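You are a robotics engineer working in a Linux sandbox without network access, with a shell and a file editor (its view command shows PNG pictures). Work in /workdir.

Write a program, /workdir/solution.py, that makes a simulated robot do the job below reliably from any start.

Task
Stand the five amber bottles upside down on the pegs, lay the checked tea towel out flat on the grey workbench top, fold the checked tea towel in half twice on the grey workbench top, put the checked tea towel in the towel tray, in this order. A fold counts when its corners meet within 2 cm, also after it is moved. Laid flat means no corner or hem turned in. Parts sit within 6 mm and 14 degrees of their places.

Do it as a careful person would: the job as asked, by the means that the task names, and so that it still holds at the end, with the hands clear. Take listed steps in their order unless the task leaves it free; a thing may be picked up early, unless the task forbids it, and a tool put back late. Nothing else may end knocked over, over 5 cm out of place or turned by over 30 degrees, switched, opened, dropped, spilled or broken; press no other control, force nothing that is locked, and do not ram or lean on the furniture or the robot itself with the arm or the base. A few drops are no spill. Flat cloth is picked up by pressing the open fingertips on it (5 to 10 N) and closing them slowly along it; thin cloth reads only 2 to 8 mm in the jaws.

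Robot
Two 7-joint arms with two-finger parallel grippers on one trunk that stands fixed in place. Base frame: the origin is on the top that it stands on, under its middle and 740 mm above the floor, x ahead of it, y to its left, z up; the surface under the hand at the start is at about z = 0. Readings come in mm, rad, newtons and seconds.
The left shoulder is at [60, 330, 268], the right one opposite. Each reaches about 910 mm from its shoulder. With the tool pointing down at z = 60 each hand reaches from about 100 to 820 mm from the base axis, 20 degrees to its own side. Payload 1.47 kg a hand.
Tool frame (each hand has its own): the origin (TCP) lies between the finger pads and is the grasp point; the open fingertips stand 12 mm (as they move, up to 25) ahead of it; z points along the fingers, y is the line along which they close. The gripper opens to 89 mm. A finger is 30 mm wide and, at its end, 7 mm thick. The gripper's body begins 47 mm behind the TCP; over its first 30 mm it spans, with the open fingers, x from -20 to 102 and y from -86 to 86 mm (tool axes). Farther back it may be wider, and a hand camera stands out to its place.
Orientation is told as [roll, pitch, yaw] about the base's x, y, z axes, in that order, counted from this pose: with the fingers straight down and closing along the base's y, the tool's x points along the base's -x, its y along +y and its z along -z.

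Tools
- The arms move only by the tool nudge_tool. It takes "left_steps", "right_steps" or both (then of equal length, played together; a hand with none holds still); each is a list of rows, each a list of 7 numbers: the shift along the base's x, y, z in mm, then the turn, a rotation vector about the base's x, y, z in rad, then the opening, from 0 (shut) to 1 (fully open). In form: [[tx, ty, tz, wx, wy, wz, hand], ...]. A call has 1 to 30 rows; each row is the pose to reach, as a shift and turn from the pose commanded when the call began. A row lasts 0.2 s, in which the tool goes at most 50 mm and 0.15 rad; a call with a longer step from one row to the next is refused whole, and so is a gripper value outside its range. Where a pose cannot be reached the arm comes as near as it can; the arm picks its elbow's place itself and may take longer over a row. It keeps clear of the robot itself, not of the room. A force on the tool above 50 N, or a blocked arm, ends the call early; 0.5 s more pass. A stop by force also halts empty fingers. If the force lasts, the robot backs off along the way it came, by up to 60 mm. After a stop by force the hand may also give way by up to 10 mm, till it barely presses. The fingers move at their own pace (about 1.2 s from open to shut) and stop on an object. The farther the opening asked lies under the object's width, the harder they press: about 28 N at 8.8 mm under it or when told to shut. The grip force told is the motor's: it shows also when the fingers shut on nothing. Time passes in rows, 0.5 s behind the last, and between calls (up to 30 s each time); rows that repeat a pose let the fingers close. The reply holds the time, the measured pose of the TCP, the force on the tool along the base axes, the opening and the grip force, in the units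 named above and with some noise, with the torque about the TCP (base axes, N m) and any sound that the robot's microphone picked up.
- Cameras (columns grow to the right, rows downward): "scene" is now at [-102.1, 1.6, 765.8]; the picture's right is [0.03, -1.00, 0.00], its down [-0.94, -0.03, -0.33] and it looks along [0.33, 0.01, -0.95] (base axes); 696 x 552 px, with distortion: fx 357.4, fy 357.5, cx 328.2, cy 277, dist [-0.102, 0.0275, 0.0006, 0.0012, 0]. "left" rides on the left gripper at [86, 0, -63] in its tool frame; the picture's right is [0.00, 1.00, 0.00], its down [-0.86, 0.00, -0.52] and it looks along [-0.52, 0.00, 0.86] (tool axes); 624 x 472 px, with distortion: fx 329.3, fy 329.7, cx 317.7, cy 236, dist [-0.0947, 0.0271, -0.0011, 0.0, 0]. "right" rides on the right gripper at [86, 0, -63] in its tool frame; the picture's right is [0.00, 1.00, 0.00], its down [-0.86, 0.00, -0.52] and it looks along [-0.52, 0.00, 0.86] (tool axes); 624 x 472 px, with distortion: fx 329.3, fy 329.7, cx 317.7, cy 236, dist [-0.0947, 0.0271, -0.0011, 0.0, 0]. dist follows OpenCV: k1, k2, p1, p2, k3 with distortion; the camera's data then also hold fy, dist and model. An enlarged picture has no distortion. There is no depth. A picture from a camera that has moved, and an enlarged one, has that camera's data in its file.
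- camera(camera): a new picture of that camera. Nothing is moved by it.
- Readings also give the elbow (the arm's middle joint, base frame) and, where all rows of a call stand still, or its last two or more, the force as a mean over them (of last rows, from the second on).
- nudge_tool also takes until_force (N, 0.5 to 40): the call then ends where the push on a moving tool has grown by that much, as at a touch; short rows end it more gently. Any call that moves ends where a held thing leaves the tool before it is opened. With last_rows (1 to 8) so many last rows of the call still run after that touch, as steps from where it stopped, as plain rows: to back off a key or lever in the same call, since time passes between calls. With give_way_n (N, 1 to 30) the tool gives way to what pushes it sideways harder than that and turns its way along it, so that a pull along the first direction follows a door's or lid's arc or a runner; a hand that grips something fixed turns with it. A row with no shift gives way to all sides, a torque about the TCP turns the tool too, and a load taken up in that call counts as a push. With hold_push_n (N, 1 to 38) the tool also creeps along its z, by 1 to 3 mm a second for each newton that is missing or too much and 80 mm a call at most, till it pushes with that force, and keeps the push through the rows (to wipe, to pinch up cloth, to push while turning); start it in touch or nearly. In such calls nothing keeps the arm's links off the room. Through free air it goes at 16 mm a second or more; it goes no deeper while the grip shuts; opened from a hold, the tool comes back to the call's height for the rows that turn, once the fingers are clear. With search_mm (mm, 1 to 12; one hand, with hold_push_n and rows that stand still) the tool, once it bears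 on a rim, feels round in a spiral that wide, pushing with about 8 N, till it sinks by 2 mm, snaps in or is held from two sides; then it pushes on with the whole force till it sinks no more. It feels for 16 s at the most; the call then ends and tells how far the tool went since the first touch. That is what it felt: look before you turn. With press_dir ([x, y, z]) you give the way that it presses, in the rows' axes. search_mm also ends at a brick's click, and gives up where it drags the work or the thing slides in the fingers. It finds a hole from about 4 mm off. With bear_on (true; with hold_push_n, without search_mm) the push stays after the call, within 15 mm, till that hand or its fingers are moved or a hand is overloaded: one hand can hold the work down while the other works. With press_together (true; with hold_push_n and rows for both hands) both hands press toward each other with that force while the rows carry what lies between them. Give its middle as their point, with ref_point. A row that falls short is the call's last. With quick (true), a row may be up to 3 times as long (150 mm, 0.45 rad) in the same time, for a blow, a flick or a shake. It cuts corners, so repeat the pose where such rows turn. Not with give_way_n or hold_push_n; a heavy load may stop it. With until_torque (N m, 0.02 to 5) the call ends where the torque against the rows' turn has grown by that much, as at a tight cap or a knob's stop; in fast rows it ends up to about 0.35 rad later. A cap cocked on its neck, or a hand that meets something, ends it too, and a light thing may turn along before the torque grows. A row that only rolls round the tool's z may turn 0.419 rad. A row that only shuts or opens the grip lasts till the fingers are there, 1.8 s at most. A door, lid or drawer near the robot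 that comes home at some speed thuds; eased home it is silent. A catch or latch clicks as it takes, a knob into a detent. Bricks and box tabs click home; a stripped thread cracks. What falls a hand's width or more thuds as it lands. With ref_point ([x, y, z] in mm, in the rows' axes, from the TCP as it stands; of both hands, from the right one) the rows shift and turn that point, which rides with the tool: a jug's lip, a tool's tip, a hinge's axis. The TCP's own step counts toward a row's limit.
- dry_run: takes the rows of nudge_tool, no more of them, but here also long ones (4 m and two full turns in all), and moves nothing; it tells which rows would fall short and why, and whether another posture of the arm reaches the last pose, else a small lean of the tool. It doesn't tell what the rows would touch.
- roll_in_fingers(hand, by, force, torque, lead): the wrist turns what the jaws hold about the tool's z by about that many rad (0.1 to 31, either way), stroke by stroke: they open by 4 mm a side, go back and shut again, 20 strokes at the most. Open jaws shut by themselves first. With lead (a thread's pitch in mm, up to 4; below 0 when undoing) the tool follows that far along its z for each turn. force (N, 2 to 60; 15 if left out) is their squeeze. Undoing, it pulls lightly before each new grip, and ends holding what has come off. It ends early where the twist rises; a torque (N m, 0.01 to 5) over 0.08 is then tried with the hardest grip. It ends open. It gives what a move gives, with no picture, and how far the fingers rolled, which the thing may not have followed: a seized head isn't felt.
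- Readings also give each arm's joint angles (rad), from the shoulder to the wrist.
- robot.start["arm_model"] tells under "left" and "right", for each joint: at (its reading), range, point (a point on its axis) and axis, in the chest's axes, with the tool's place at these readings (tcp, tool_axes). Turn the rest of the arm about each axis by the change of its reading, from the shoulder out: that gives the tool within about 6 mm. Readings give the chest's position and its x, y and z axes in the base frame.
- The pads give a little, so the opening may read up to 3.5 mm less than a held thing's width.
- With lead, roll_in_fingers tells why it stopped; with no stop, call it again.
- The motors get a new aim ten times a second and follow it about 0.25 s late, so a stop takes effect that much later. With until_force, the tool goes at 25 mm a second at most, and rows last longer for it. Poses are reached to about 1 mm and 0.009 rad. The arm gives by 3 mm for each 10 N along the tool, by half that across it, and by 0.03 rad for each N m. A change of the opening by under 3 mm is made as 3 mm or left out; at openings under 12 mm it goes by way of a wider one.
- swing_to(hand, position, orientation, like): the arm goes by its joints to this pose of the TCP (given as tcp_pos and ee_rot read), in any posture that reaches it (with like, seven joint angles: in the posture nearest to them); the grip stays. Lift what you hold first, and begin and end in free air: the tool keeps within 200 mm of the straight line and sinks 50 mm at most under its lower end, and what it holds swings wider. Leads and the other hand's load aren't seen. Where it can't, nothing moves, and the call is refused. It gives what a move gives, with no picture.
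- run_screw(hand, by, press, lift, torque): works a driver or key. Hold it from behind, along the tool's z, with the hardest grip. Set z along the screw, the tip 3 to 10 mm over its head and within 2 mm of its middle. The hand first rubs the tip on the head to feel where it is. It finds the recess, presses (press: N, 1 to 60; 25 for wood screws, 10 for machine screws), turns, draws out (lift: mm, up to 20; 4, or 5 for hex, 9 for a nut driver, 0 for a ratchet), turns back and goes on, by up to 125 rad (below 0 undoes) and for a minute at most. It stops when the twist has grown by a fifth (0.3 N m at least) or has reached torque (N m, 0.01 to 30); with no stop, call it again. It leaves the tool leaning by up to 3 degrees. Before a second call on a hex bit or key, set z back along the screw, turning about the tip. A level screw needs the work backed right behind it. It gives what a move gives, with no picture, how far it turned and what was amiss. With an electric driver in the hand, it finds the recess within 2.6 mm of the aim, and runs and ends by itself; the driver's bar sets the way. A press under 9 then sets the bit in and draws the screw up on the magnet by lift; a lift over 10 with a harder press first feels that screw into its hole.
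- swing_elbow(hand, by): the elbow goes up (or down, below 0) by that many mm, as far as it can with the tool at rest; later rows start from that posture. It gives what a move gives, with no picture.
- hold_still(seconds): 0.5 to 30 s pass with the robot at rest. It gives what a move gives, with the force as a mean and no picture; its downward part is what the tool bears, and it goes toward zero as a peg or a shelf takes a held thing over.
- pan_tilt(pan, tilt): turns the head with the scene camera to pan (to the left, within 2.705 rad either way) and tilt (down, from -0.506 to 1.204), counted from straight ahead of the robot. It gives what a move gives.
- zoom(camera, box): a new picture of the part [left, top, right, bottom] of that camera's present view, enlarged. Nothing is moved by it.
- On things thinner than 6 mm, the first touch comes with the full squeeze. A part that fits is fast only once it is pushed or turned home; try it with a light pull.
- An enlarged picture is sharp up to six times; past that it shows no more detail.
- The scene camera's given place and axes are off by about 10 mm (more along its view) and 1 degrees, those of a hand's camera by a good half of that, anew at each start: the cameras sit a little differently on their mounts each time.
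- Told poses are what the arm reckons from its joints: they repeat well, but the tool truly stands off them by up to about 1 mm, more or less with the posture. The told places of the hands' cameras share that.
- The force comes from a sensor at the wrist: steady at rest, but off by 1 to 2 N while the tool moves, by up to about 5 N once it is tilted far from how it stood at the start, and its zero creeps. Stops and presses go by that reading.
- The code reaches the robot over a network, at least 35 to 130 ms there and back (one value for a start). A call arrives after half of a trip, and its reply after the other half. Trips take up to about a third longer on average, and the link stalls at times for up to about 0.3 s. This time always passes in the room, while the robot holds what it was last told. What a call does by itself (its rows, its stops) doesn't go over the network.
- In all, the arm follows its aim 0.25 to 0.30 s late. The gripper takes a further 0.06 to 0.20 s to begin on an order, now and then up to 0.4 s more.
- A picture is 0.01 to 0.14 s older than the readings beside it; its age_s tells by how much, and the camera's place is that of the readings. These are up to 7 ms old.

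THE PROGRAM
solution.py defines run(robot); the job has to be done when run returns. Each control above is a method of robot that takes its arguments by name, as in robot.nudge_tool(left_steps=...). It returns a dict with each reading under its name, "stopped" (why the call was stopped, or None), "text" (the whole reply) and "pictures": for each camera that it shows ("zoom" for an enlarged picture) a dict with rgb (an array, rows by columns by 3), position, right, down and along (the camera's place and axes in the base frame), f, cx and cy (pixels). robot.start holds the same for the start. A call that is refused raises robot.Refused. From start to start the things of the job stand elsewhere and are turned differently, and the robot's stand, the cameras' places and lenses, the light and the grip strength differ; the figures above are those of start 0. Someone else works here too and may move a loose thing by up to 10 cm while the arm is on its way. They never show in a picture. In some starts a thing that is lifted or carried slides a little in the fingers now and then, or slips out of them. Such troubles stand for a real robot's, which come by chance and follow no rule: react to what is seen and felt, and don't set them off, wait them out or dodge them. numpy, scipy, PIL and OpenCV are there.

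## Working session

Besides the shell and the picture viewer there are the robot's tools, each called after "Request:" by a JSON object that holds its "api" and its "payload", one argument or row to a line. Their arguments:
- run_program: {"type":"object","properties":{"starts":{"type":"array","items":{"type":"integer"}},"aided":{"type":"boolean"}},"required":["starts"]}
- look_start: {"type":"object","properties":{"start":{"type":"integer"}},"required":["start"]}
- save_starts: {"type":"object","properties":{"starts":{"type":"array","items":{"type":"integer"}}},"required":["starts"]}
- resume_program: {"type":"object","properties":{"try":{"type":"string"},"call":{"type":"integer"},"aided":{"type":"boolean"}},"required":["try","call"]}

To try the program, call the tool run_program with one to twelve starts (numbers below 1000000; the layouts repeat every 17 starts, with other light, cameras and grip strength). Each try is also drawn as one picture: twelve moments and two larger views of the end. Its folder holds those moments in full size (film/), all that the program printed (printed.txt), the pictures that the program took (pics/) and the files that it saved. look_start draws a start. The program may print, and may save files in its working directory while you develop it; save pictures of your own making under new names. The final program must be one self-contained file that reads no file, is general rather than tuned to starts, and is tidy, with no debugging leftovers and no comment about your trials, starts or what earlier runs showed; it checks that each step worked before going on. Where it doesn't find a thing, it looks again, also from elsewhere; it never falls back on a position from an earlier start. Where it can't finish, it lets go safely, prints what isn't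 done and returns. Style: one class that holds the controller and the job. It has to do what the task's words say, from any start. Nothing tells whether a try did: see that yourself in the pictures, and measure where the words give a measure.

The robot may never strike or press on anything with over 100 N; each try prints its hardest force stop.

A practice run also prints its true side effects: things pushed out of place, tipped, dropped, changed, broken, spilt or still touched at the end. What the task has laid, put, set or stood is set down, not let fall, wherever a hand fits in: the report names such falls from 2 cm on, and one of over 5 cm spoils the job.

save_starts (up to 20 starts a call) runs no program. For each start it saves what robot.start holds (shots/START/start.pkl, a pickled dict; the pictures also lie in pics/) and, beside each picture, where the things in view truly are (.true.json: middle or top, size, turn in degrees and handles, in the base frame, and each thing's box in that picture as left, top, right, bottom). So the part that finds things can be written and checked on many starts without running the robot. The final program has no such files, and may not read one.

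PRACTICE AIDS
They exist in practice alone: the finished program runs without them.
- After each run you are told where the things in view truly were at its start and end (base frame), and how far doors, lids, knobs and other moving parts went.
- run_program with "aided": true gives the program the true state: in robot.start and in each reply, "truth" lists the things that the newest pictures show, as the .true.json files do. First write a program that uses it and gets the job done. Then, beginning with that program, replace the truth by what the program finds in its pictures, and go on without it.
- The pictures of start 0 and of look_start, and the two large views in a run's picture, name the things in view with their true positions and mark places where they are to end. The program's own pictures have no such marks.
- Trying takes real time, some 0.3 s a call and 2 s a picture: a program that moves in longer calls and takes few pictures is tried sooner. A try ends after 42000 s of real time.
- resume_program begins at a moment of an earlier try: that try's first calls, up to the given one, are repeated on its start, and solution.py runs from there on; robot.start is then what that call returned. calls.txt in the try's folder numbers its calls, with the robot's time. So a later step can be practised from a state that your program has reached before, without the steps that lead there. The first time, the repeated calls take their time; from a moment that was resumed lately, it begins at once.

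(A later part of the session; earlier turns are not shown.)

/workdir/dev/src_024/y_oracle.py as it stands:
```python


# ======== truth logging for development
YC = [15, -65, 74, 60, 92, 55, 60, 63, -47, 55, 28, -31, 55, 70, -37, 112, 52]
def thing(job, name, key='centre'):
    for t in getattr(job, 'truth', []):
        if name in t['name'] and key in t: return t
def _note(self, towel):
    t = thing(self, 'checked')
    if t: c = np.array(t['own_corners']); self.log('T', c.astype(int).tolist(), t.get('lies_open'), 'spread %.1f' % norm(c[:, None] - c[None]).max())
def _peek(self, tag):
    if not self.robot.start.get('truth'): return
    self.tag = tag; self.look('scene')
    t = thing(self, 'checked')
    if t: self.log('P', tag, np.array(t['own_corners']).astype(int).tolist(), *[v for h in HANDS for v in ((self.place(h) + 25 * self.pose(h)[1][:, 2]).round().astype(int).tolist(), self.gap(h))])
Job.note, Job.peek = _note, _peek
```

```bash
cd /workdir && cat build.sh && wc -l src/*.py && cat src/f_cloth.py
```

```text
#!/bin/bash
# build.sh xN : development build with experiment xN
cd /workdir; cat src/[a-h]_*.py src/z_dev.py src/y_oracle.py src/$1.py > solution.py; python3 -m py_compile solution.py
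   252 src/a_geo.py
   108 src/b_arm.py
   147 src/b_cloth.py
   245 src/c_ctl.py
   370 src/d_bottles.py
   147 src/e_bench.py
   293 src/f_cloth.py
    45 src/g_job.py
     9 src/x1.py
    43 src/x2.py
    56 src/x3.py
     8 src/x4.py
    16 src/y_oracle.py
    37 src/z_dev.py
  1776 total

    # ------------------------------------------------------------ handling cloth

    def abreast(self, middle, span, yaws, angle=0.0, tucks=0.0):
        """Poses for both hands on either side of a place, on a line along y turned by angle."""
        across = np.r_[toward(angle + PI / 2), 0] * span / 2
        return {hand: self.over(hand, middle + SIDE[hand] * across, yaw + angle, tuck=tuck)
                for hand, yaw, tuck in zip(HANDS, yaws, np.broadcast_to(tucks, 2))}

    def together(self, poses, step=25, rest=0):
        self.go(step, rest, **{hand: [pose[hand] for pose in poses] for hand in HANDS})

    def holds(self, *hands):
        return all(1.0 < self.gap(hand) < 20 and self.width[hand] == 0 for hand in hands)

    def pinch(self, **grasps):
        """Presses the open fingertips on the cloth at (place, yaw, opening) and closes them along it."""
        self.go(rest=1, **{hand: [self.over(hand, [*place, 160], yaw, width), (np.r_[place, finger_lead(width) + 22], tool_axes(yaw), None)]
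                           for hand, (place, yaw, width) in grasps.items()})
        self.attempt(9, options=dict(until_force=5), **{hand: [(np.r_[place, finger_lead(width) + 4], None, None)]
                                                        for hand, (place, yaw, width) in grasps.items()})
        shares = [1, 1, 1, 1, 2 / 3, 1 / 3, 0, 0]
        self.rows(dict(hold_push_n=7), **{hand: [[0] * 6 + [share * grasp[2]] for share in shares] for hand, grasp in grasps.items()})
        return self.holds(*grasps)

    def pinch_corner(self, hand, find):
        """Makes the best pinch that find offers and lifts it a little; looks and tries again where it slips."""
        tried = []
        for _ in range(3):
            choices = find(hand, tried)
            if not choices:
                return False
            _, place, yaw, width = min(choices, key=lambda choice: choice[0] + sum(norm(choice[1] - old) < 15 for old in tried))
            self.log("pinch", hand, place, yaw, width)  # DEV
            tried.append(place)
            self.attempt(**{hand: [self.raised(hand, max(0, 160 - self.place(hand)[2]))]})
            if not self.holds(OTHER[hand]):
                self.swing(hand, self.over(hand, [*place, 220], yaw))
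            if self.pinch(**{hand: (place, yaw, width)}) and self.attempt(25, **{hand: [self.raised(hand, 50)]}) and self.holds(hand):
                return True
            self.let_go([hand], 60)
            self.park([hand])
        return False

    def let_go(self, hands, width):
        self.rows(**{hand: [[0, 0, up, 0, 0, 0, width] for up in (0, 0, 10, 35, 75)] for hand in hands})

    def put_down(self):
        """Draws whatever the hands still hold of the towel onto the lane and lets go of it there."""
        hands = [hand for hand in HANDS if self.holds(hand)]
        for hand in HANDS:
            if hand not in hands:
                self.let_go([hand], 50)
                self.park([hand])
        if hands:
            middle = np.mean([self.place(hand) for hand in hands], 0)
            way = [[*middle[:2], max(middle[2], 220)], [430, self.lane, 260], [300, self.lane, 70]]
            self.attempt(30, **{hand: [(self.place(hand) + place - middle, None, None) for place in way] for hand in hands})
            self.let_go(hands, 50)

    def stretch(self, most):
        """Draws the hands apart till the cloth between them is taut; returns their distance."""
        across = self.place("left") - self.place("right")
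        shifts = 6 * np.arange(1, np.clip((most - norm(across)) / 12 + 1, 2, 30))
        self.rows(dict(until_force=3), **{hand: [[*(SIDE[hand] * shift * unit(across)), 0, 0, 0, 0] for shift in shifts] for hand in HANDS})
        if not self.holds(*HANDS):
            raise RuntimeError("the towel slipped out")
        return norm(self.place("left") - self.place("right"))

    def hem_poses(self, places, tilts, width, angle=0.0, under=0):
        """Both hands closing along x with their fingertips at these places, tilted back toward the robot.

        With under = 1 the places are those of the outer fingers' tips."""
        poses = {}
        for hand, tilt in zip(places, np.broadcast_to(tilts, 2)):
            yaw, splay = self.stance[hand]
            frame = turn(UP * angle) @ turn([0, tilt, 0])
            axes = frame @ turn([-SIDE[hand] * splay, 0, 0]) @ tool_axes(yaw)
            back = finger_lead(width) * axes[:, 2] - 15 * np.sin(splay) * frame[:, 2] + under * width / 2 * frame[:, 0]
            poses[hand] = (places[hand] - back, axes, width)
        return poses

    def hem_way(self, way, width=0, under=0):
        """Poses along a way of (x or both hands' x, z, tilt), each hand at its own y."""
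        return [self.hem_poses({hand: np.array([own, self.sides[hand], z]) for hand, own in zip(HANDS, np.broadcast_to(x, 2))}, tilt, width, 0.0, under)
                for x, z, tilt in way]

    def slide(self, places, shifts):
        """Presses the fingertips on the cloth at these places and moves it by the shifts."""
        self.together([self.hem_poses({hand: np.r_[places[hand], z] for hand in HANDS}, 0, 16) for z in (90, 8)], 35, 1)
        count = int(max(norm(shift) for shift in shifts.values()) / 8) + 2
        shares = np.r_[np.zeros(4), np.linspace(0, 1, min(count, 24))[1:], 1]
        self.rows(dict(hold_push_n=5, press_dir=[0, 0, -1]),
                  **{hand: [[*(share * shifts[hand]), 0, 0, 0, 0, 16] for share in shares] for hand in HANDS})
        self.together([{hand: self.raised(hand, 110) for hand in HANDS}], 30)

    def push_out(self, towel, stance, overhang, span, offset=0.0):
        """Slides the towel till its far edge overhangs the bench, ready for hands so far apart about an offset from
        that edge's middle; returns the towel's corners as they lie then."""
        self.stance = stance
        for hand in HANDS:
            self.swing(hand, self.hem_poses({hand: np.array([self.edge - 30, self.lane + SIDE[hand] * 190, 210])}, 0, 16)[hand])
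        for last in (False, False, True):
            corners = fit_sheet(towel)[0]
            middle = corners[1:3, 1].mean()
            self.sides = {hand: middle + offset + SIDE[hand] * span / 2 for hand in HANDS}
            hems = {hand: rim(towel, y, 1) for hand, y in self.sides.items()}
            aside = np.clip(middle, self.lane - 12, self.lane + 12) - middle
            self.log("push", np.array(list(hems.values())) - self.edge, aside)  # DEV
            if last or abs(aside) < 10 and all(abs(self.edge + overhang - x) < 5 for x in hems.values()):
                return corners
            inside = np.clip(list(self.sides.values()), self.bounds[0] + 20, self.bounds[1] - 24)
            self.slide({hand: np.array([min(hems[hand], self.edge) - 55, y]) for hand, y in zip(HANDS, inside)},
                       {hand: np.array([self.edge + overhang - hems[hand], aside]) for hand in HANDS})
            towel = self.watch_towel()

    def take_hem(self):
        """Scoops up the edge of the cloth that overhangs the bench and grips it by its faces."""
        edge = self.edge
        self.together(self.hem_way([(edge + 22, 120, 0.3), (edge + 38, 30, 0.6)], 80, 1), 35, 1)
        self.peek("above")  # DEV
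        self.together(self.hem_way([(edge + x, z, 0.6) for x, z in ((38, -26), (8, -25), (4, -9), (0, 5))], 80, 1), 15, 1)
        self.together([self.hem_way([(edge, 5, 0.6)], width, 1)[0] for width in (64, 48, 36, 24, 12, 0, 0)], 15, 1)
        if not self.holds(*HANDS):
            self.drop_hem([20, 0, 30])
            raise RuntimeError("the towel's edge was missed")
        self.together(self.hem_way([(edge - 6, 30, 0.5)]), 15)
        before = {hand: self.place(hand)[1] for hand in HANDS}
        self.rows(dict(until_force=2), **{hand: [[0, SIDE[hand] * shift, 0, 0, 0, 0, 0] for shift in (2, 4, 6)] for hand in HANDS})
        self.sides = {hand: self.sides[hand] + self.place(hand)[1] - before[hand] - SIDE[hand] for hand in HANDS}
        self.peek("gripped")  # DEV

    def shift_sides(self, shift):
        self.sides = {hand: y + shift for hand, y in self.sides.items()}

    def drop_hem(self, away=None):
        """Opens the jaws a little and draws the fingers off the cloth, by default along themselves."""
        ways = {hand: -45 * self.pose(hand)[1][:, 2] if away is None else np.array(away) for hand in HANDS}
        steps = ((0, 0), (0, 0), (0, 0), (0.3, 0), (0.6, 0), (1, 0), (1, 35), (1, 70))
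        self.rows(**{hand: [[*(share * way + up * UP), 0, 0, 0, 22] for share, up in steps] for hand, way in ways.items()})

    # ------------------------------------------------------------ spreading the towel

    def take_trailing(self, hand):
        """The other hand trails the towel over the lane, and this one takes the corner that is dragged last."""
        holder, side = OTHER[hand], SIDE[hand]
        self.park([hand])
        for lower in (0, 0, 130, 240):
            way = [self.over(holder, [x, self.lane + side * y, z], -0.9 * side)
                   for x, y, z in ((235, 110, 560 - lower), (280, 80, 505 - lower), (575, -150, 280 - 0.8 * lower))]
            self.go(rest=5, **{holder: [self.raised(holder, max(0, 220 - self.place(holder)[2])), way[0]]})
            self.go(35, **{holder: way[1:]})
            if self.pinch_corner(hand, self.trailing_corner):
                return
        raise RuntimeError("no trailing corner was caught")

    def stretch_diagonal(self):
        """Lifts the towel by both hands and draws it taut; returns their distance."""
        span = np.clip(norm(self.place("left") - self.place("right")), 230, 380)
        self.together([{hand: self.raised(hand, 50) for hand in HANDS}, self.abreast([400, self.lane + 30, 380], span, (0.4, -0.4))], 40)
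        return self.stretch(560)

    def lay_diagonal(self, span):
        """Lays down the two flaps that hang from the diagonal; returns the hand beside the better one, or None."""
        poses = [self.abreast([x, self.lane + 38, z], span - 22, (0.4, -0.4)) for x, z in ((205, 315), (265, 270), (345, 210), (505, 95))]
        self.together(poses[:1], 35, 4)
        self.together(poses[1:], 35)
        towel = self.watch_towel(290)
        doubts = {hand: min([tip[0] for tip in flap_tips(towel, self.fingertips(hand)[:2])], default=9) for hand in HANDS}
        self.log("lay", np.array(list(doubts.values())))  # DEV
        return min(doubts, key=doubts.get) if min(doubts.values()) < 3.2 else None

    def take_flap(self, hand):
        """The other hand leans aside, and this one takes the corner of the flap next to it."""
        holder = OTHER[hand]
        self.let_go([hand], 54)
        axes = tool_axes(0.4 * SIDE[holder], 0.5 * toward(PI + 0.6 * SIDE[holder]))
        self.go(25, **{holder: [(self.fingertips(holder) - 12 * UP - 25 * axes[:, 2], axes, None)], hand: [self.raised(hand, 60)]})
        return self.pinch_corner(hand, self.flap_corner) and self.holds(holder)

    def take_short_side(self, towel):
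        """Takes trailing corners, hand after hand, till two opposite ones are held, and then the one next to either."""
        holder = "right" if towel["outline"][:, 1].mean() < self.lane + 200 else "left"
        if not self.pinch_corner(holder, self.loose_corner):
            raise RuntimeError("the towel could not be picked up")
        for _ in range(7):
            self.take_trailing(OTHER[holder])
            span = self.stretch_diagonal()
            self.log("diagonal", span)  # DEV
            better = span > 0.8 * TOWEL_LENGTH and self.lay_diagonal(span)
            if not better:
                self.let_go([holder], 54)
            elif self.take_flap(OTHER[better]):
                return
            holder = better or OTHER[holder]
        raise RuntimeError("the corners of a short side were not caught")

    def spread(self, towel):
        """Hangs the towel from the corners of a short side and draws it in over the bench's far edge."""
        self.take_short_side(towel)
        yaws = (0.25, -0.25)
        self.together([{hand: self.raised(hand, 110) for hand in HANDS}, self.abreast([540, self.lane, 440], 176, yaws)], 35)
        span = max(176, self.stretch(300) - 8)
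        self.log("short", span)  # DEV
        end = min(self.lane, max(185 - span / 2, self.bounds[0] + 15 + span / 2))
        way = ((570, self.lane, 330, 0), (400, self.lane, 170, 0.2), (300, self.lane, 125, 0.3), (200, end, 85, 0.2), (150, end, 50, 0.1))
        self.together([self.abreast(place, span, yaws, tucks=tuck) for *place, tuck in way], 30)
        self.let_go(HANDS, 60)
        self.together([self.abreast([330, self.lane, 230], 300, (0.6, -0.6))], 45)

    def spread_again(self, towel):
        """Takes the towel by the faces of its far hem and draws it in once more, which leaves no corner creased."""
        self.push_out(towel, WIDE, 15, TOWEL_WIDTH - 52)
        self.take_hem()
        self.shift_sides(self.lane - np.mean(list(self.sides.values())))
        self.together(self.hem_way([(480, 200, 0.1), (470, 400, -0.25), (545, 445, -0.45), (590, 420, -0.5)]), 35, 4)
        self.peek("hang")  # DEV
        end = self.edge - TOWEL_LENGTH + 14
        self.together(self.hem_way([(590, 330, -0.4), (400, 160, 0.1), (300, 105, 0.3), (200, 66, 0.55), (end, 34, 0.7)]), 30, 1)
        self.peek("drawn")  # DEV
        self.drop_hem([-8, 0, 40])
        self.together([self.abreast([330, self.lane, 230], 300, (PI / 2, -PI / 2))], 45)

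    # ------------------------------------------------------------ folding and stowing it

    def fold_way(self):
        """Along y, from the free ends to the crease of the first fold; it suits the arms' reach."""
        return -1 if self.lane > 0 else 1

    def fold_across(self, towel):
        """Lifts the spread towel by the middles of its long sides, turns it a quarter and lays it down doubled."""
        corners = fit_sheet(towel)[0]
        sides = np.array([corners[2:].mean(0), corners[:2].mean(0)])
        angle, span = heading(sides[0] - sides[1]) - PI / 2, norm(sides[0] - sides[1]) - 44
        middle = sides.mean(0) + self.bias * toward(angle)
        way, yaws, hang = self.fold_way(), (PI / 2, -PI / 2), TOWEL_LENGTH / 2 + 24
        for hand, yaw in zip(HANDS, yaws):
            self.swing(hand, self.over(hand, [400, self.lane + SIDE[hand] * 170, 260], yaw))
        if not self.pinch(**{hand: (pose[0][:2], angle + yaw, 46) for yaw, (hand, pose) in zip(yaws, self.abreast([*middle, 0], span, yaws, angle).items())}):
            self.let_go(HANDS, 50)
            raise RuntimeError("the towel's sides were missed")

        def turned(share, y, z):
            return self.abreast([self.edge - 14 - TOWEL_WIDTH / 2, self.lane + way * y, z], span, yaws, -way * share * PI / 2,
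                                share * np.array([0.05, 0.12])[::-way])
        self.together([self.abreast([*middle, 150], span, yaws, angle), turned(0, 0, hang)], 30)
        self.together([turned(share, -125 * share ** 2, hang) for share in (0.25, 0.5, 0.75, 1)], 40, 2)
        self.peek("turned")  # DEV
        self.together([turned(1, y, z) for y, z in ((-35, hang - 53), (30, 125), (103, 36))], 32)
        self.let_go(HANDS, 56)
        far, near = HANDS[::way]
        self.go(**{far: [self.raised(far, 60), self.over(far, [500, self.lane + way * 170, 270], way * PI / 2)],
                   near: [self.raised(near, 60), self.over(near, [330, self.lane - way * 140, 250], -way * PI / 2)]})

    def fold_along(self, towel):
        """Takes the doubled towel by its far side and turns that over onto the near side."""
        corners = self.push_out(towel, NARROW, 16, 162, 3 * self.fold_way())
        free = (1 - self.fold_way()) // 2
        hand = HANDS[1 - free]
        inset = corners[1 + free, 1] - self.sides[hand]
        self.take_hem()

        def aim():
            """Lines the hands up with the near side as it lies now; returns the x at which they end."""
            lower = self.watch_towel()
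            near = np.array([rim(lower, self.sides[hand], -1) for hand in HANDS])
            rise = lower["outline"][np.abs(lower["outline"][:, 0] - near[1 - free] - 25) < 10, 1]
            self.log("aim", near, (rise.max() if free else rise.min()) - inset - self.sides[hand])  # DEV
            self.shift_sides(np.clip((rise.max() if free else rise.min()) - inset - self.sides[hand], -25, 25))
            return near + 17
        self.together(self.hem_way([(self.edge + 2, 100, 0.3), (self.edge + 22, 140, 0.1)]), 20, 1)
        x = aim()
        self.together(self.hem_way([(x + 120, 138, -0.05), (x + 55, 88, -0.15), (x + 12, 32, -0.25), (x, 16, -0.25)]), 18, 1)
        self.peek("over")  # DEV
        self.drop_hem()

    def stow(self, towel):
        """Takes the folded towel by its spine and lays it down in the tray."""
        self.find_tray()
        middle = self.push_out(towel, NARROW, 20, 162, 3 * self.fold_way())[:, 1].mean()
        self.take_hem()
        self.together(self.hem_way([(self.edge - 28, 90, 0.4), (self.edge - 73, 185, 0.2)]), 25)

        def over_tray(along, z):
            centre, angle = self.tray[:2], self.tray[2]
            places = {hand: np.r_[centre + along * toward(angle) + (self.sides[hand] - middle) * toward(angle + PI / 2), z] for hand in HANDS}
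            return self.hem_poses(places, (np.interp(places["left"][0], [210, 300, 380], [0.65, 0.4, 0.3]), 0.15), 0, angle)
        self.together([over_tray(-75, 185)], 30, 3)
        self.peek("hang3")  # DEV
        self.together([over_tray(*step) for step in ((-75, 140), (-40, 108), (60, 35), (90, 20))], 18, 1)
        self.peek("down")  # DEV
        self.drop_hem()
        self.go(right=[self.over("right", [430, self.tray[1] - 220, 250], -PI / 2)], left=[self.over("left", [420, self.tray[1] + 180, 250], -PI / 2)])
```

```bash
cd /workdir && cat src/g_job.py src/z_dev.py src/x4.py src/x1.py && cat dev/mk.py
```

```text
    # ------------------------------------------------------------ the job

    def towel_state(self, towel, highest):
        """How far the towel has come, judged by its outline, but no further than highest."""
        corners, missing = fit_sheet(towel)
        right, far, left, near = side_lengths(corners)
        long, short = np.array([right, left]), np.array([far, near])
        square = abs(heading(corners[1] + corners[2] - corners[0] - corners[3]))
        halved = np.all(np.abs(short - TOWEL_LENGTH / 2) < 14)
        quartered = halved and np.all(np.abs(long - TOWEL_WIDTH / 2) < 14)
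        in_tray = np.all(np.abs((corners - self.tray[:2]) @ np.c_[toward(self.tray[2]), toward(self.tray[2] + PI / 2)]) < TRAY_SIZE / 2 + 3)
        in_lane = square < 0.3 and self.bounds[0] - 70 < corners[:, 1].min() and corners[:, 1].max() < self.bounds[1] + 70
        self.log("state", highest, corners.round().astype(int).tolist(), side_lengths(corners).round(1), missing.round(1))  # DEV
        tests = {STOWED: quartered and in_tray,
                 QUARTERED: quartered and in_lane,
                 HALVED: halved and in_lane and np.all(np.abs(long - TOWEL_WIDTH) < 16),
                 FLAT: in_lane and long.min() > 0.965 * TOWEL_LENGTH and short.min() > 0.96 * TOWEL_WIDTH and missing.max() < 10,
                 ROUGH: in_lane and long.min() > 0.7 * TOWEL_LENGTH and far > 0.88 * TOWEL_WIDTH and missing[1:3].max() < 25,
                 CRUMPLED: True}
        return max(state for state, passed in tests.items() if passed and state <= highest)

    def handle_towel(self):
        """Looks at the towel and takes the next step from the state that it is in, till it lies folded in the tray."""
        steps = (self.spread, self.spread_again, self.fold_across, self.fold_along, self.stow)
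        towel, state = self.find_towel(), CRUMPLED
        for _ in range(self.patience):
            try:
                steps[state](towel)
            except (RuntimeError, self.robot.Refused) as trouble:
                print("trying again, as", trouble)
                self.log("TROUBLE", str(trouble)[:150])  # DEV
                self.put_down()
            towel = self.find_towel(self.tray[1], 7.0) if state == QUARTERED else self.find_towel()
            state = self.towel_state(towel, state + 1)
            self.log("STATE", state)  # DEV
            if state == STOWED:
                return
        raise RuntimeError("the towel is not folded and in the tray")

    def tidy_up(self):
        """Puts the tray back where it stood, and takes the hands clear."""
        self.park()
        if self.tray_home is not None and self.find_tray() and norm((self.tray - self.tray_home) * [1, 1, 150]) > 25:
            self.move_tray(self.tray_home)


# ======== development harness
import pickle, time, traceback
LOG, TAGS, BEGAN, MINUTES = [], [], time.time(), 100
np.set_printoptions(suppress=True, precision=3, linewidth=250)
def _log(self, *a):
    LOG.append('   ' + ' '.join(str(np.round(x, 2).tolist() if isinstance(x, (np.ndarray, float, np.floating)) or isinstance(x, list) and x and isinstance(x[0], float) else x) for x in a))
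_call = Job.call
def _dev_call(self, name, **kw):
    t = time.time(); self.n = getattr(self, 'n', 0) + 1
    if t - BEGAN > 60 * MINUTES: raise TimeoutError('dev limit')
    r = _call(self, name, **kw)
    hs = [h for h in HANDS if h + '_steps' in kw or kw.get('hand') == h]
    who = [f.name for f in traceback.extract_stack()[:-1] if f.name not in ('go', 'attempt', 'rows', 'look', 'look_from', '<listcomp>', 'swing', 'grip', 'zoom', '<lambda>')][-1]
    LOG.append('#%d %s %s t=%.1f r%.0f %s %s' % (self.n, who, name[:5], self.now['time'], time.time() - t, (r.get('stopped') or '')[:150],
               ' '.join('%s%s%s F%s w%s q%s' % (h[0], r[h + '_tcp_pos'], r[h + '_ee_rot'], r[h + '_ft_force'], r[h + '_gripper_width'], np.round(r[h + '_joint angles'], 2).tolist()) for h in hs)))
    for key in r:
        if 'sound' in key or 'hear' in key: LOG.append('   SOUND %s' % r[key])
    if r.get('pictures'):
        self.truth = r.get('truth', [])
        for c, p in r['pictures'].items():
            TAGS.append(dict(tag=getattr(self, 'tag', None) or who, n=self.n, cam=kw.get('camera'), truth=self.truth, err=self.camera_error[kw.get('camera')].copy(), pic={k: v for k, v in p.items() if k != 'rgb'},
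                             rep={k: v for k, v in self.now.items() if k not in ('pictures', 'text', 'truth')}))
        self.tag = None
    return r
Job.log, Job.call = _log, _dev_call
ARM_MODEL = {'left': {'at': [1.06552, -0.39706, -0.3927, 2.11063, -0.15097, 1.4029, -2.41571], 'range': [[-3.05433, 3.05433], [-2.02458, 2.05949], [-3.05433, 3.05433], [-0.05236, 3.15905], [-3.05433, 3.05433], [-1.65806, 3.10669], [-3.05433, 3.05433]], 'point': [[60.0, 330.0, 0.0], [60.0, 330.0, 0.0], [5.2, 429.1, 270.2], [44.4, 399.7, 289.0], [314.2, 175.7, 307.1], [314.2, 175.7, 307.1], [371.0, 125.3, 210.1]], 'axis': [[0.0, 0.0, -1.0], [0.8751, 0.484, 0.0], [0.1872, -0.3384, -0.9222], [0.6377, 0.756, -0.148], [-0.7372, 0.6546, 0.1676], [0.664, 0.7477, 0.0003], [0.0001, -0.0005, 1.0]], 'slides': [False, False, False, False, False, False, False], 'tcp': [371.0, 125.4, 60.3], 'tool_axes': [[-1.0, 0.0004, 0.0001], [0.0004, 1.0, 0.0005], [-0.0001, 0.0005, -1.0]]}, 'right': {'at': [1.0081, -0.46548, -0.35867, 2.08445, -0.1576, 1.49802, -2.44224], 'range': [[-3.05433, 3.05433], [-2.02458, 2.05949], [-3.05433, 3.05433], [-0.05236, 3.15905], [-3.05433, 3.05433], [-1.65806, 3.10669], [-3.05433, 3.05433]], 'point': [[60.0, -330.0, 0.0], [60.0, -330.0, 0.0], [-10.2, -441.2, 261.9], [28.9, -413.9, 283.9], [303.0, -200.6, 335.3], [303.0, -200.6, 335.3], [361.2, -151.7, 238.2]], 'axis': [[0.0, 0.0, 1.0], [-0.8458, 0.5334, 0.0], [-0.2394, -0.3797, 0.8936], [-0.6247, 0.7648, 0.1576], [0.765, 0.6399, -0.073], [-0.6416, 0.7671, 0.001], [-0.0009, 0.0006, -1.0]], 'slides': [False, False, False, False, False, False, False], 'tcp': [361.1, -151.7, 88.4], 'tool_axes': [[-1.0, 0.0029, 0.0009], [0.0029, 1.0, 0.0006], [-0.0009, 0.0006, -1.0]]}}
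def run(robot):
    robot.start.setdefault('arm_model', ARM_MODEL)
    job = Job(robot)
    try:
        experiment(job)
    except Exception:
        LOG.append(traceback.format_exc()); print(traceback.format_exc()[-400:])
    finally:
        open('log.txt', 'w').write('\n'.join(LOG) + '\n'); pickle.dump(TAGS, open('tags.pkl', 'wb'))
def experiment(job):
    """cloth only, rack from the truth"""
    job.calibrate_head()
    t = thing(job, 'rack') or [t for t in job.robot.start['truth'] if 'rack' in t['name']][0]
    job.rack = np.array([*t['centre'][:2], 94, np.radians(t['yaw']), 0, 0]); job.filled = list(range(5))
    job.survey_bench()
    try: job.handle_towel()
    finally: job.tidy_up()
def experiment(job):
    for h in HANDS: job.swing(h, job.over(h, [470, SIDE[h] * 340, 300], PI))
    job.calibrate_head()
    job.lane = YC[layout(job) if thing(job, 'rack') else 0]
    job.park(); job.tag = 'bench'; job.look('scene')
    for y in (-250, 50, 350):
        job.tag = 'bench'; job.zoom([[x, y + d, 0] for x in (30, 600) for d in (-220, 220)])
    job.stand_bottles()
    job.park(); job.tag = 'after'; job.look('scene')
"""mk.py v|q starts : kinematic dry run of solution.py (x4) with an ideal towel"""
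import sys, os, traceback; sys.path.insert(0, '/workdir/dev'); from kin import *; from lay import things
import cv2
g = {}; exec(open('/workdir/solution.py').read(), g); os.chdir('/tmp'); J = g['Job']; globals().update({k: v for k, v in g.items() if k[0] != '_'})
def poly(c):
    c = np.array(c, float); m = np.zeros(PLAN_SIZE[::-1], np.uint8); cv2.fillPoly(m, [(c - PLAN_ORIGIN).round().astype(np.int32)], 1)
    o = np.vstack([np.linspace(a, b, int(norm(a - b)) + 1)[:-1] for a, b in zip(c, np.roll(c, -1, 0))])
    return dict(outline=o, distance=signed_distance(m), red=np.zeros(m.shape, np.float32))
def rect(x0, x1, y0, y1): return poly([[x0, y0], [x1, y0], [x1, y1], [x0, y1]])
def stack(): return [f.name for f in traceback.extract_stack()]
def see(self, middle=None, reach=235, z=1.0):
    s = stack(); y = self.lane; w = self.fold_way(); ph = getattr(self, 'ph', 0); dy = -100 * (self.robot.k % 17 in (1, 8, 11, 14))
    if 'aim' in s: return rect(342, 500, y - 113, y + 113)
    if ph == 0: return poly(np.array([[270, -32], [354, 159], [220, 238], [157, 29]]) + [0, dy])
    end = min(y, 65)
    if ph == 1: return poly([[110, end - 140], [530, y - 120], [530, y + 185], [110, end + 150]])
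    if ph == 2: return rect(84, 534, y - 154, y + 154)
    if ph == 3: return rect(214, 522, y - 113, y + 113)
    if ph == 4: return rect(340, 494, y - 113, y + 113)
    return rect(self.tray[0] - 77, self.tray[0] + 77, self.tray[1] - 113, self.tray[1] + 113)
J.see_towel = see
def wrapstep(name, ph):
    f = getattr(J, name)
    def h(self, t): self.robot.ph = name; f(self, t); self.ph = ph
    setattr(J, name, h)
for i, n in enumerate(('spread', 'spread_again', 'fold_across', 'fold_along', 'stow')): wrapstep(n, i + 1)
J.loose_corner = lambda self, hand, tried: self.find_towel() and self.pinch_choices(hand, np.array([270., -32 - 100 * (self.robot.k % 17 in (1, 8, 11, 14))]), 1.1, 38, 70, (0, .5, -.5, .9, -.9))
J.trailing_corner = lambda self, hand, tried: self.pinch_choices(hand, np.array([290., self.lane + 70]), heading(self.place(OTHER[hand])[:2] - [290, self.lane + 70]), 26, 54, (0, .4, -.4))
J.flap_corner = lambda self, hand, tried: self.pinch_choices(hand, np.array([295., self.lane + 15]), heading(self.place('right')[:2] - [295, self.lane + 15]) + PI / 4, 42, 54, (PI / 2, PI / 4, 3 * PI / 4))
def get(job, n): return [t for t in job.robot.truth if n in t['name']][0]
def find_tray(self):
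    if self.tray is None: t = get(self, 'tray'); self.tray = np.array([*t['top'][:2], np.radians(t['yaw'] - 90)])
    return True
J.find_tray = find_tray
_mt = J.move_tray
def mt(self, goal):
    print('   move tray', (self.tray * [1, 1, 57.3]).round(), (goal * [1, 1, 57.3]).round()); self.robot.ph = 'tray'
    old = self.park
    def park(*a): old(*a); self.tray = goal
    self.park = park; _mt(self, goal); del self.park
J.move_tray = mt
g['bench_edge'] = lambda *a: 535.5
_blobs = g['blobs']
def fake_blobs(mask, least):
    if 'survey_bench' not in stack(): return _blobs(mask, least)
    t = get(JOB, 'board') if JOB.robot.k != 1 else dict(centre=np.array([360, -372]), size=[290, 254], yaw=90); a = np.radians(t['yaw'])
    return [np.array([t['centre'][:2] + sx * t['size'][0] / 2 * toward(a) + sy * t['size'][1] / 2 * toward(a + PI / 2) for sx in (-1, 1) for sy in (-1, 1)]) - PLAN_ORIGIN]
g['blobs'] = fake_blobs
def cal(self):
    global JOB; JOB = self; self.robot.job = self
    for hand in HANDS: self.swing(hand, self.over(hand, [470, SIDE[hand] * 340, 300], PI))
    self.head = self.look('scene')
J.calibrate_head = cal
J.peek = lambda *a: None
J.log = lambda self, *a: a[0] in ('bench', 'TROUBLE', 'straighten', 'pinch', 'diagonal') and print('  ', *[np.round(x, 2) if not isinstance(x, str) else x for x in a])
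_st = J.stretch
def stretch(self, most): return _st(self, min(most, 430) if most > 400 else 240)
J.stretch = stretch
def watch(m):
    job = getattr(m, 'job', None); out = {}
    if job is None or job.rack is None: return out
    for h in HANDS:
        t, R = m.arm[h].fk(m.q[h])[:2]
        balls = hand_balls(m.w[h]); pts = t + balls[:, :3] @ R.T
        c = clearance(t + [0, 0, 0], R, m.w[h], job.rack, job.standing(), False) if t[0] < 480 or t[2] > 60 else 99
        if c < 10: out['CLEAR ' + h] = round(c)
        P = m.arm[h].fk(m.q[h])[2]
        col = min(segment_distance(p[None], P[1] * [1, 1, 0], P[1])[0] - r - 63 for p, r in zip(pts, balls[:, 3]))
        if col < 10: out['BASE ' + h] = round(col)
        if job.tray is not None and m.ph != 'tray':
            q = np.abs((pts[:, :2] - job.tray[:2]) @ np.c_[toward(job.tray[2]), toward(job.tray[2] + PI / 2)]) - TRAY_SIZE / 2
            d = np.hypot(np.where(q.max(1) > 0, norm(np.maximum(q, 0)), np.maximum(0, -q.max(1) - 4)), np.maximum(0, pts[:, 2] - 25)) - balls[:, 3]
            if d.min() < 5: out['TRAY ' + h] = round(d.min())
    return out
for k in sys.argv[2:]:
    print('==', k); m = Mock(int(k), sys.argv[1] == 'v'); m.k = int(k); m.ph = ''; m.watch = watch; m.truth = m.start['truth'] = things(int(k)); g['LOG'].clear(); g['run'](m); print('calls', m.n, 'time', round(m.t))
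```

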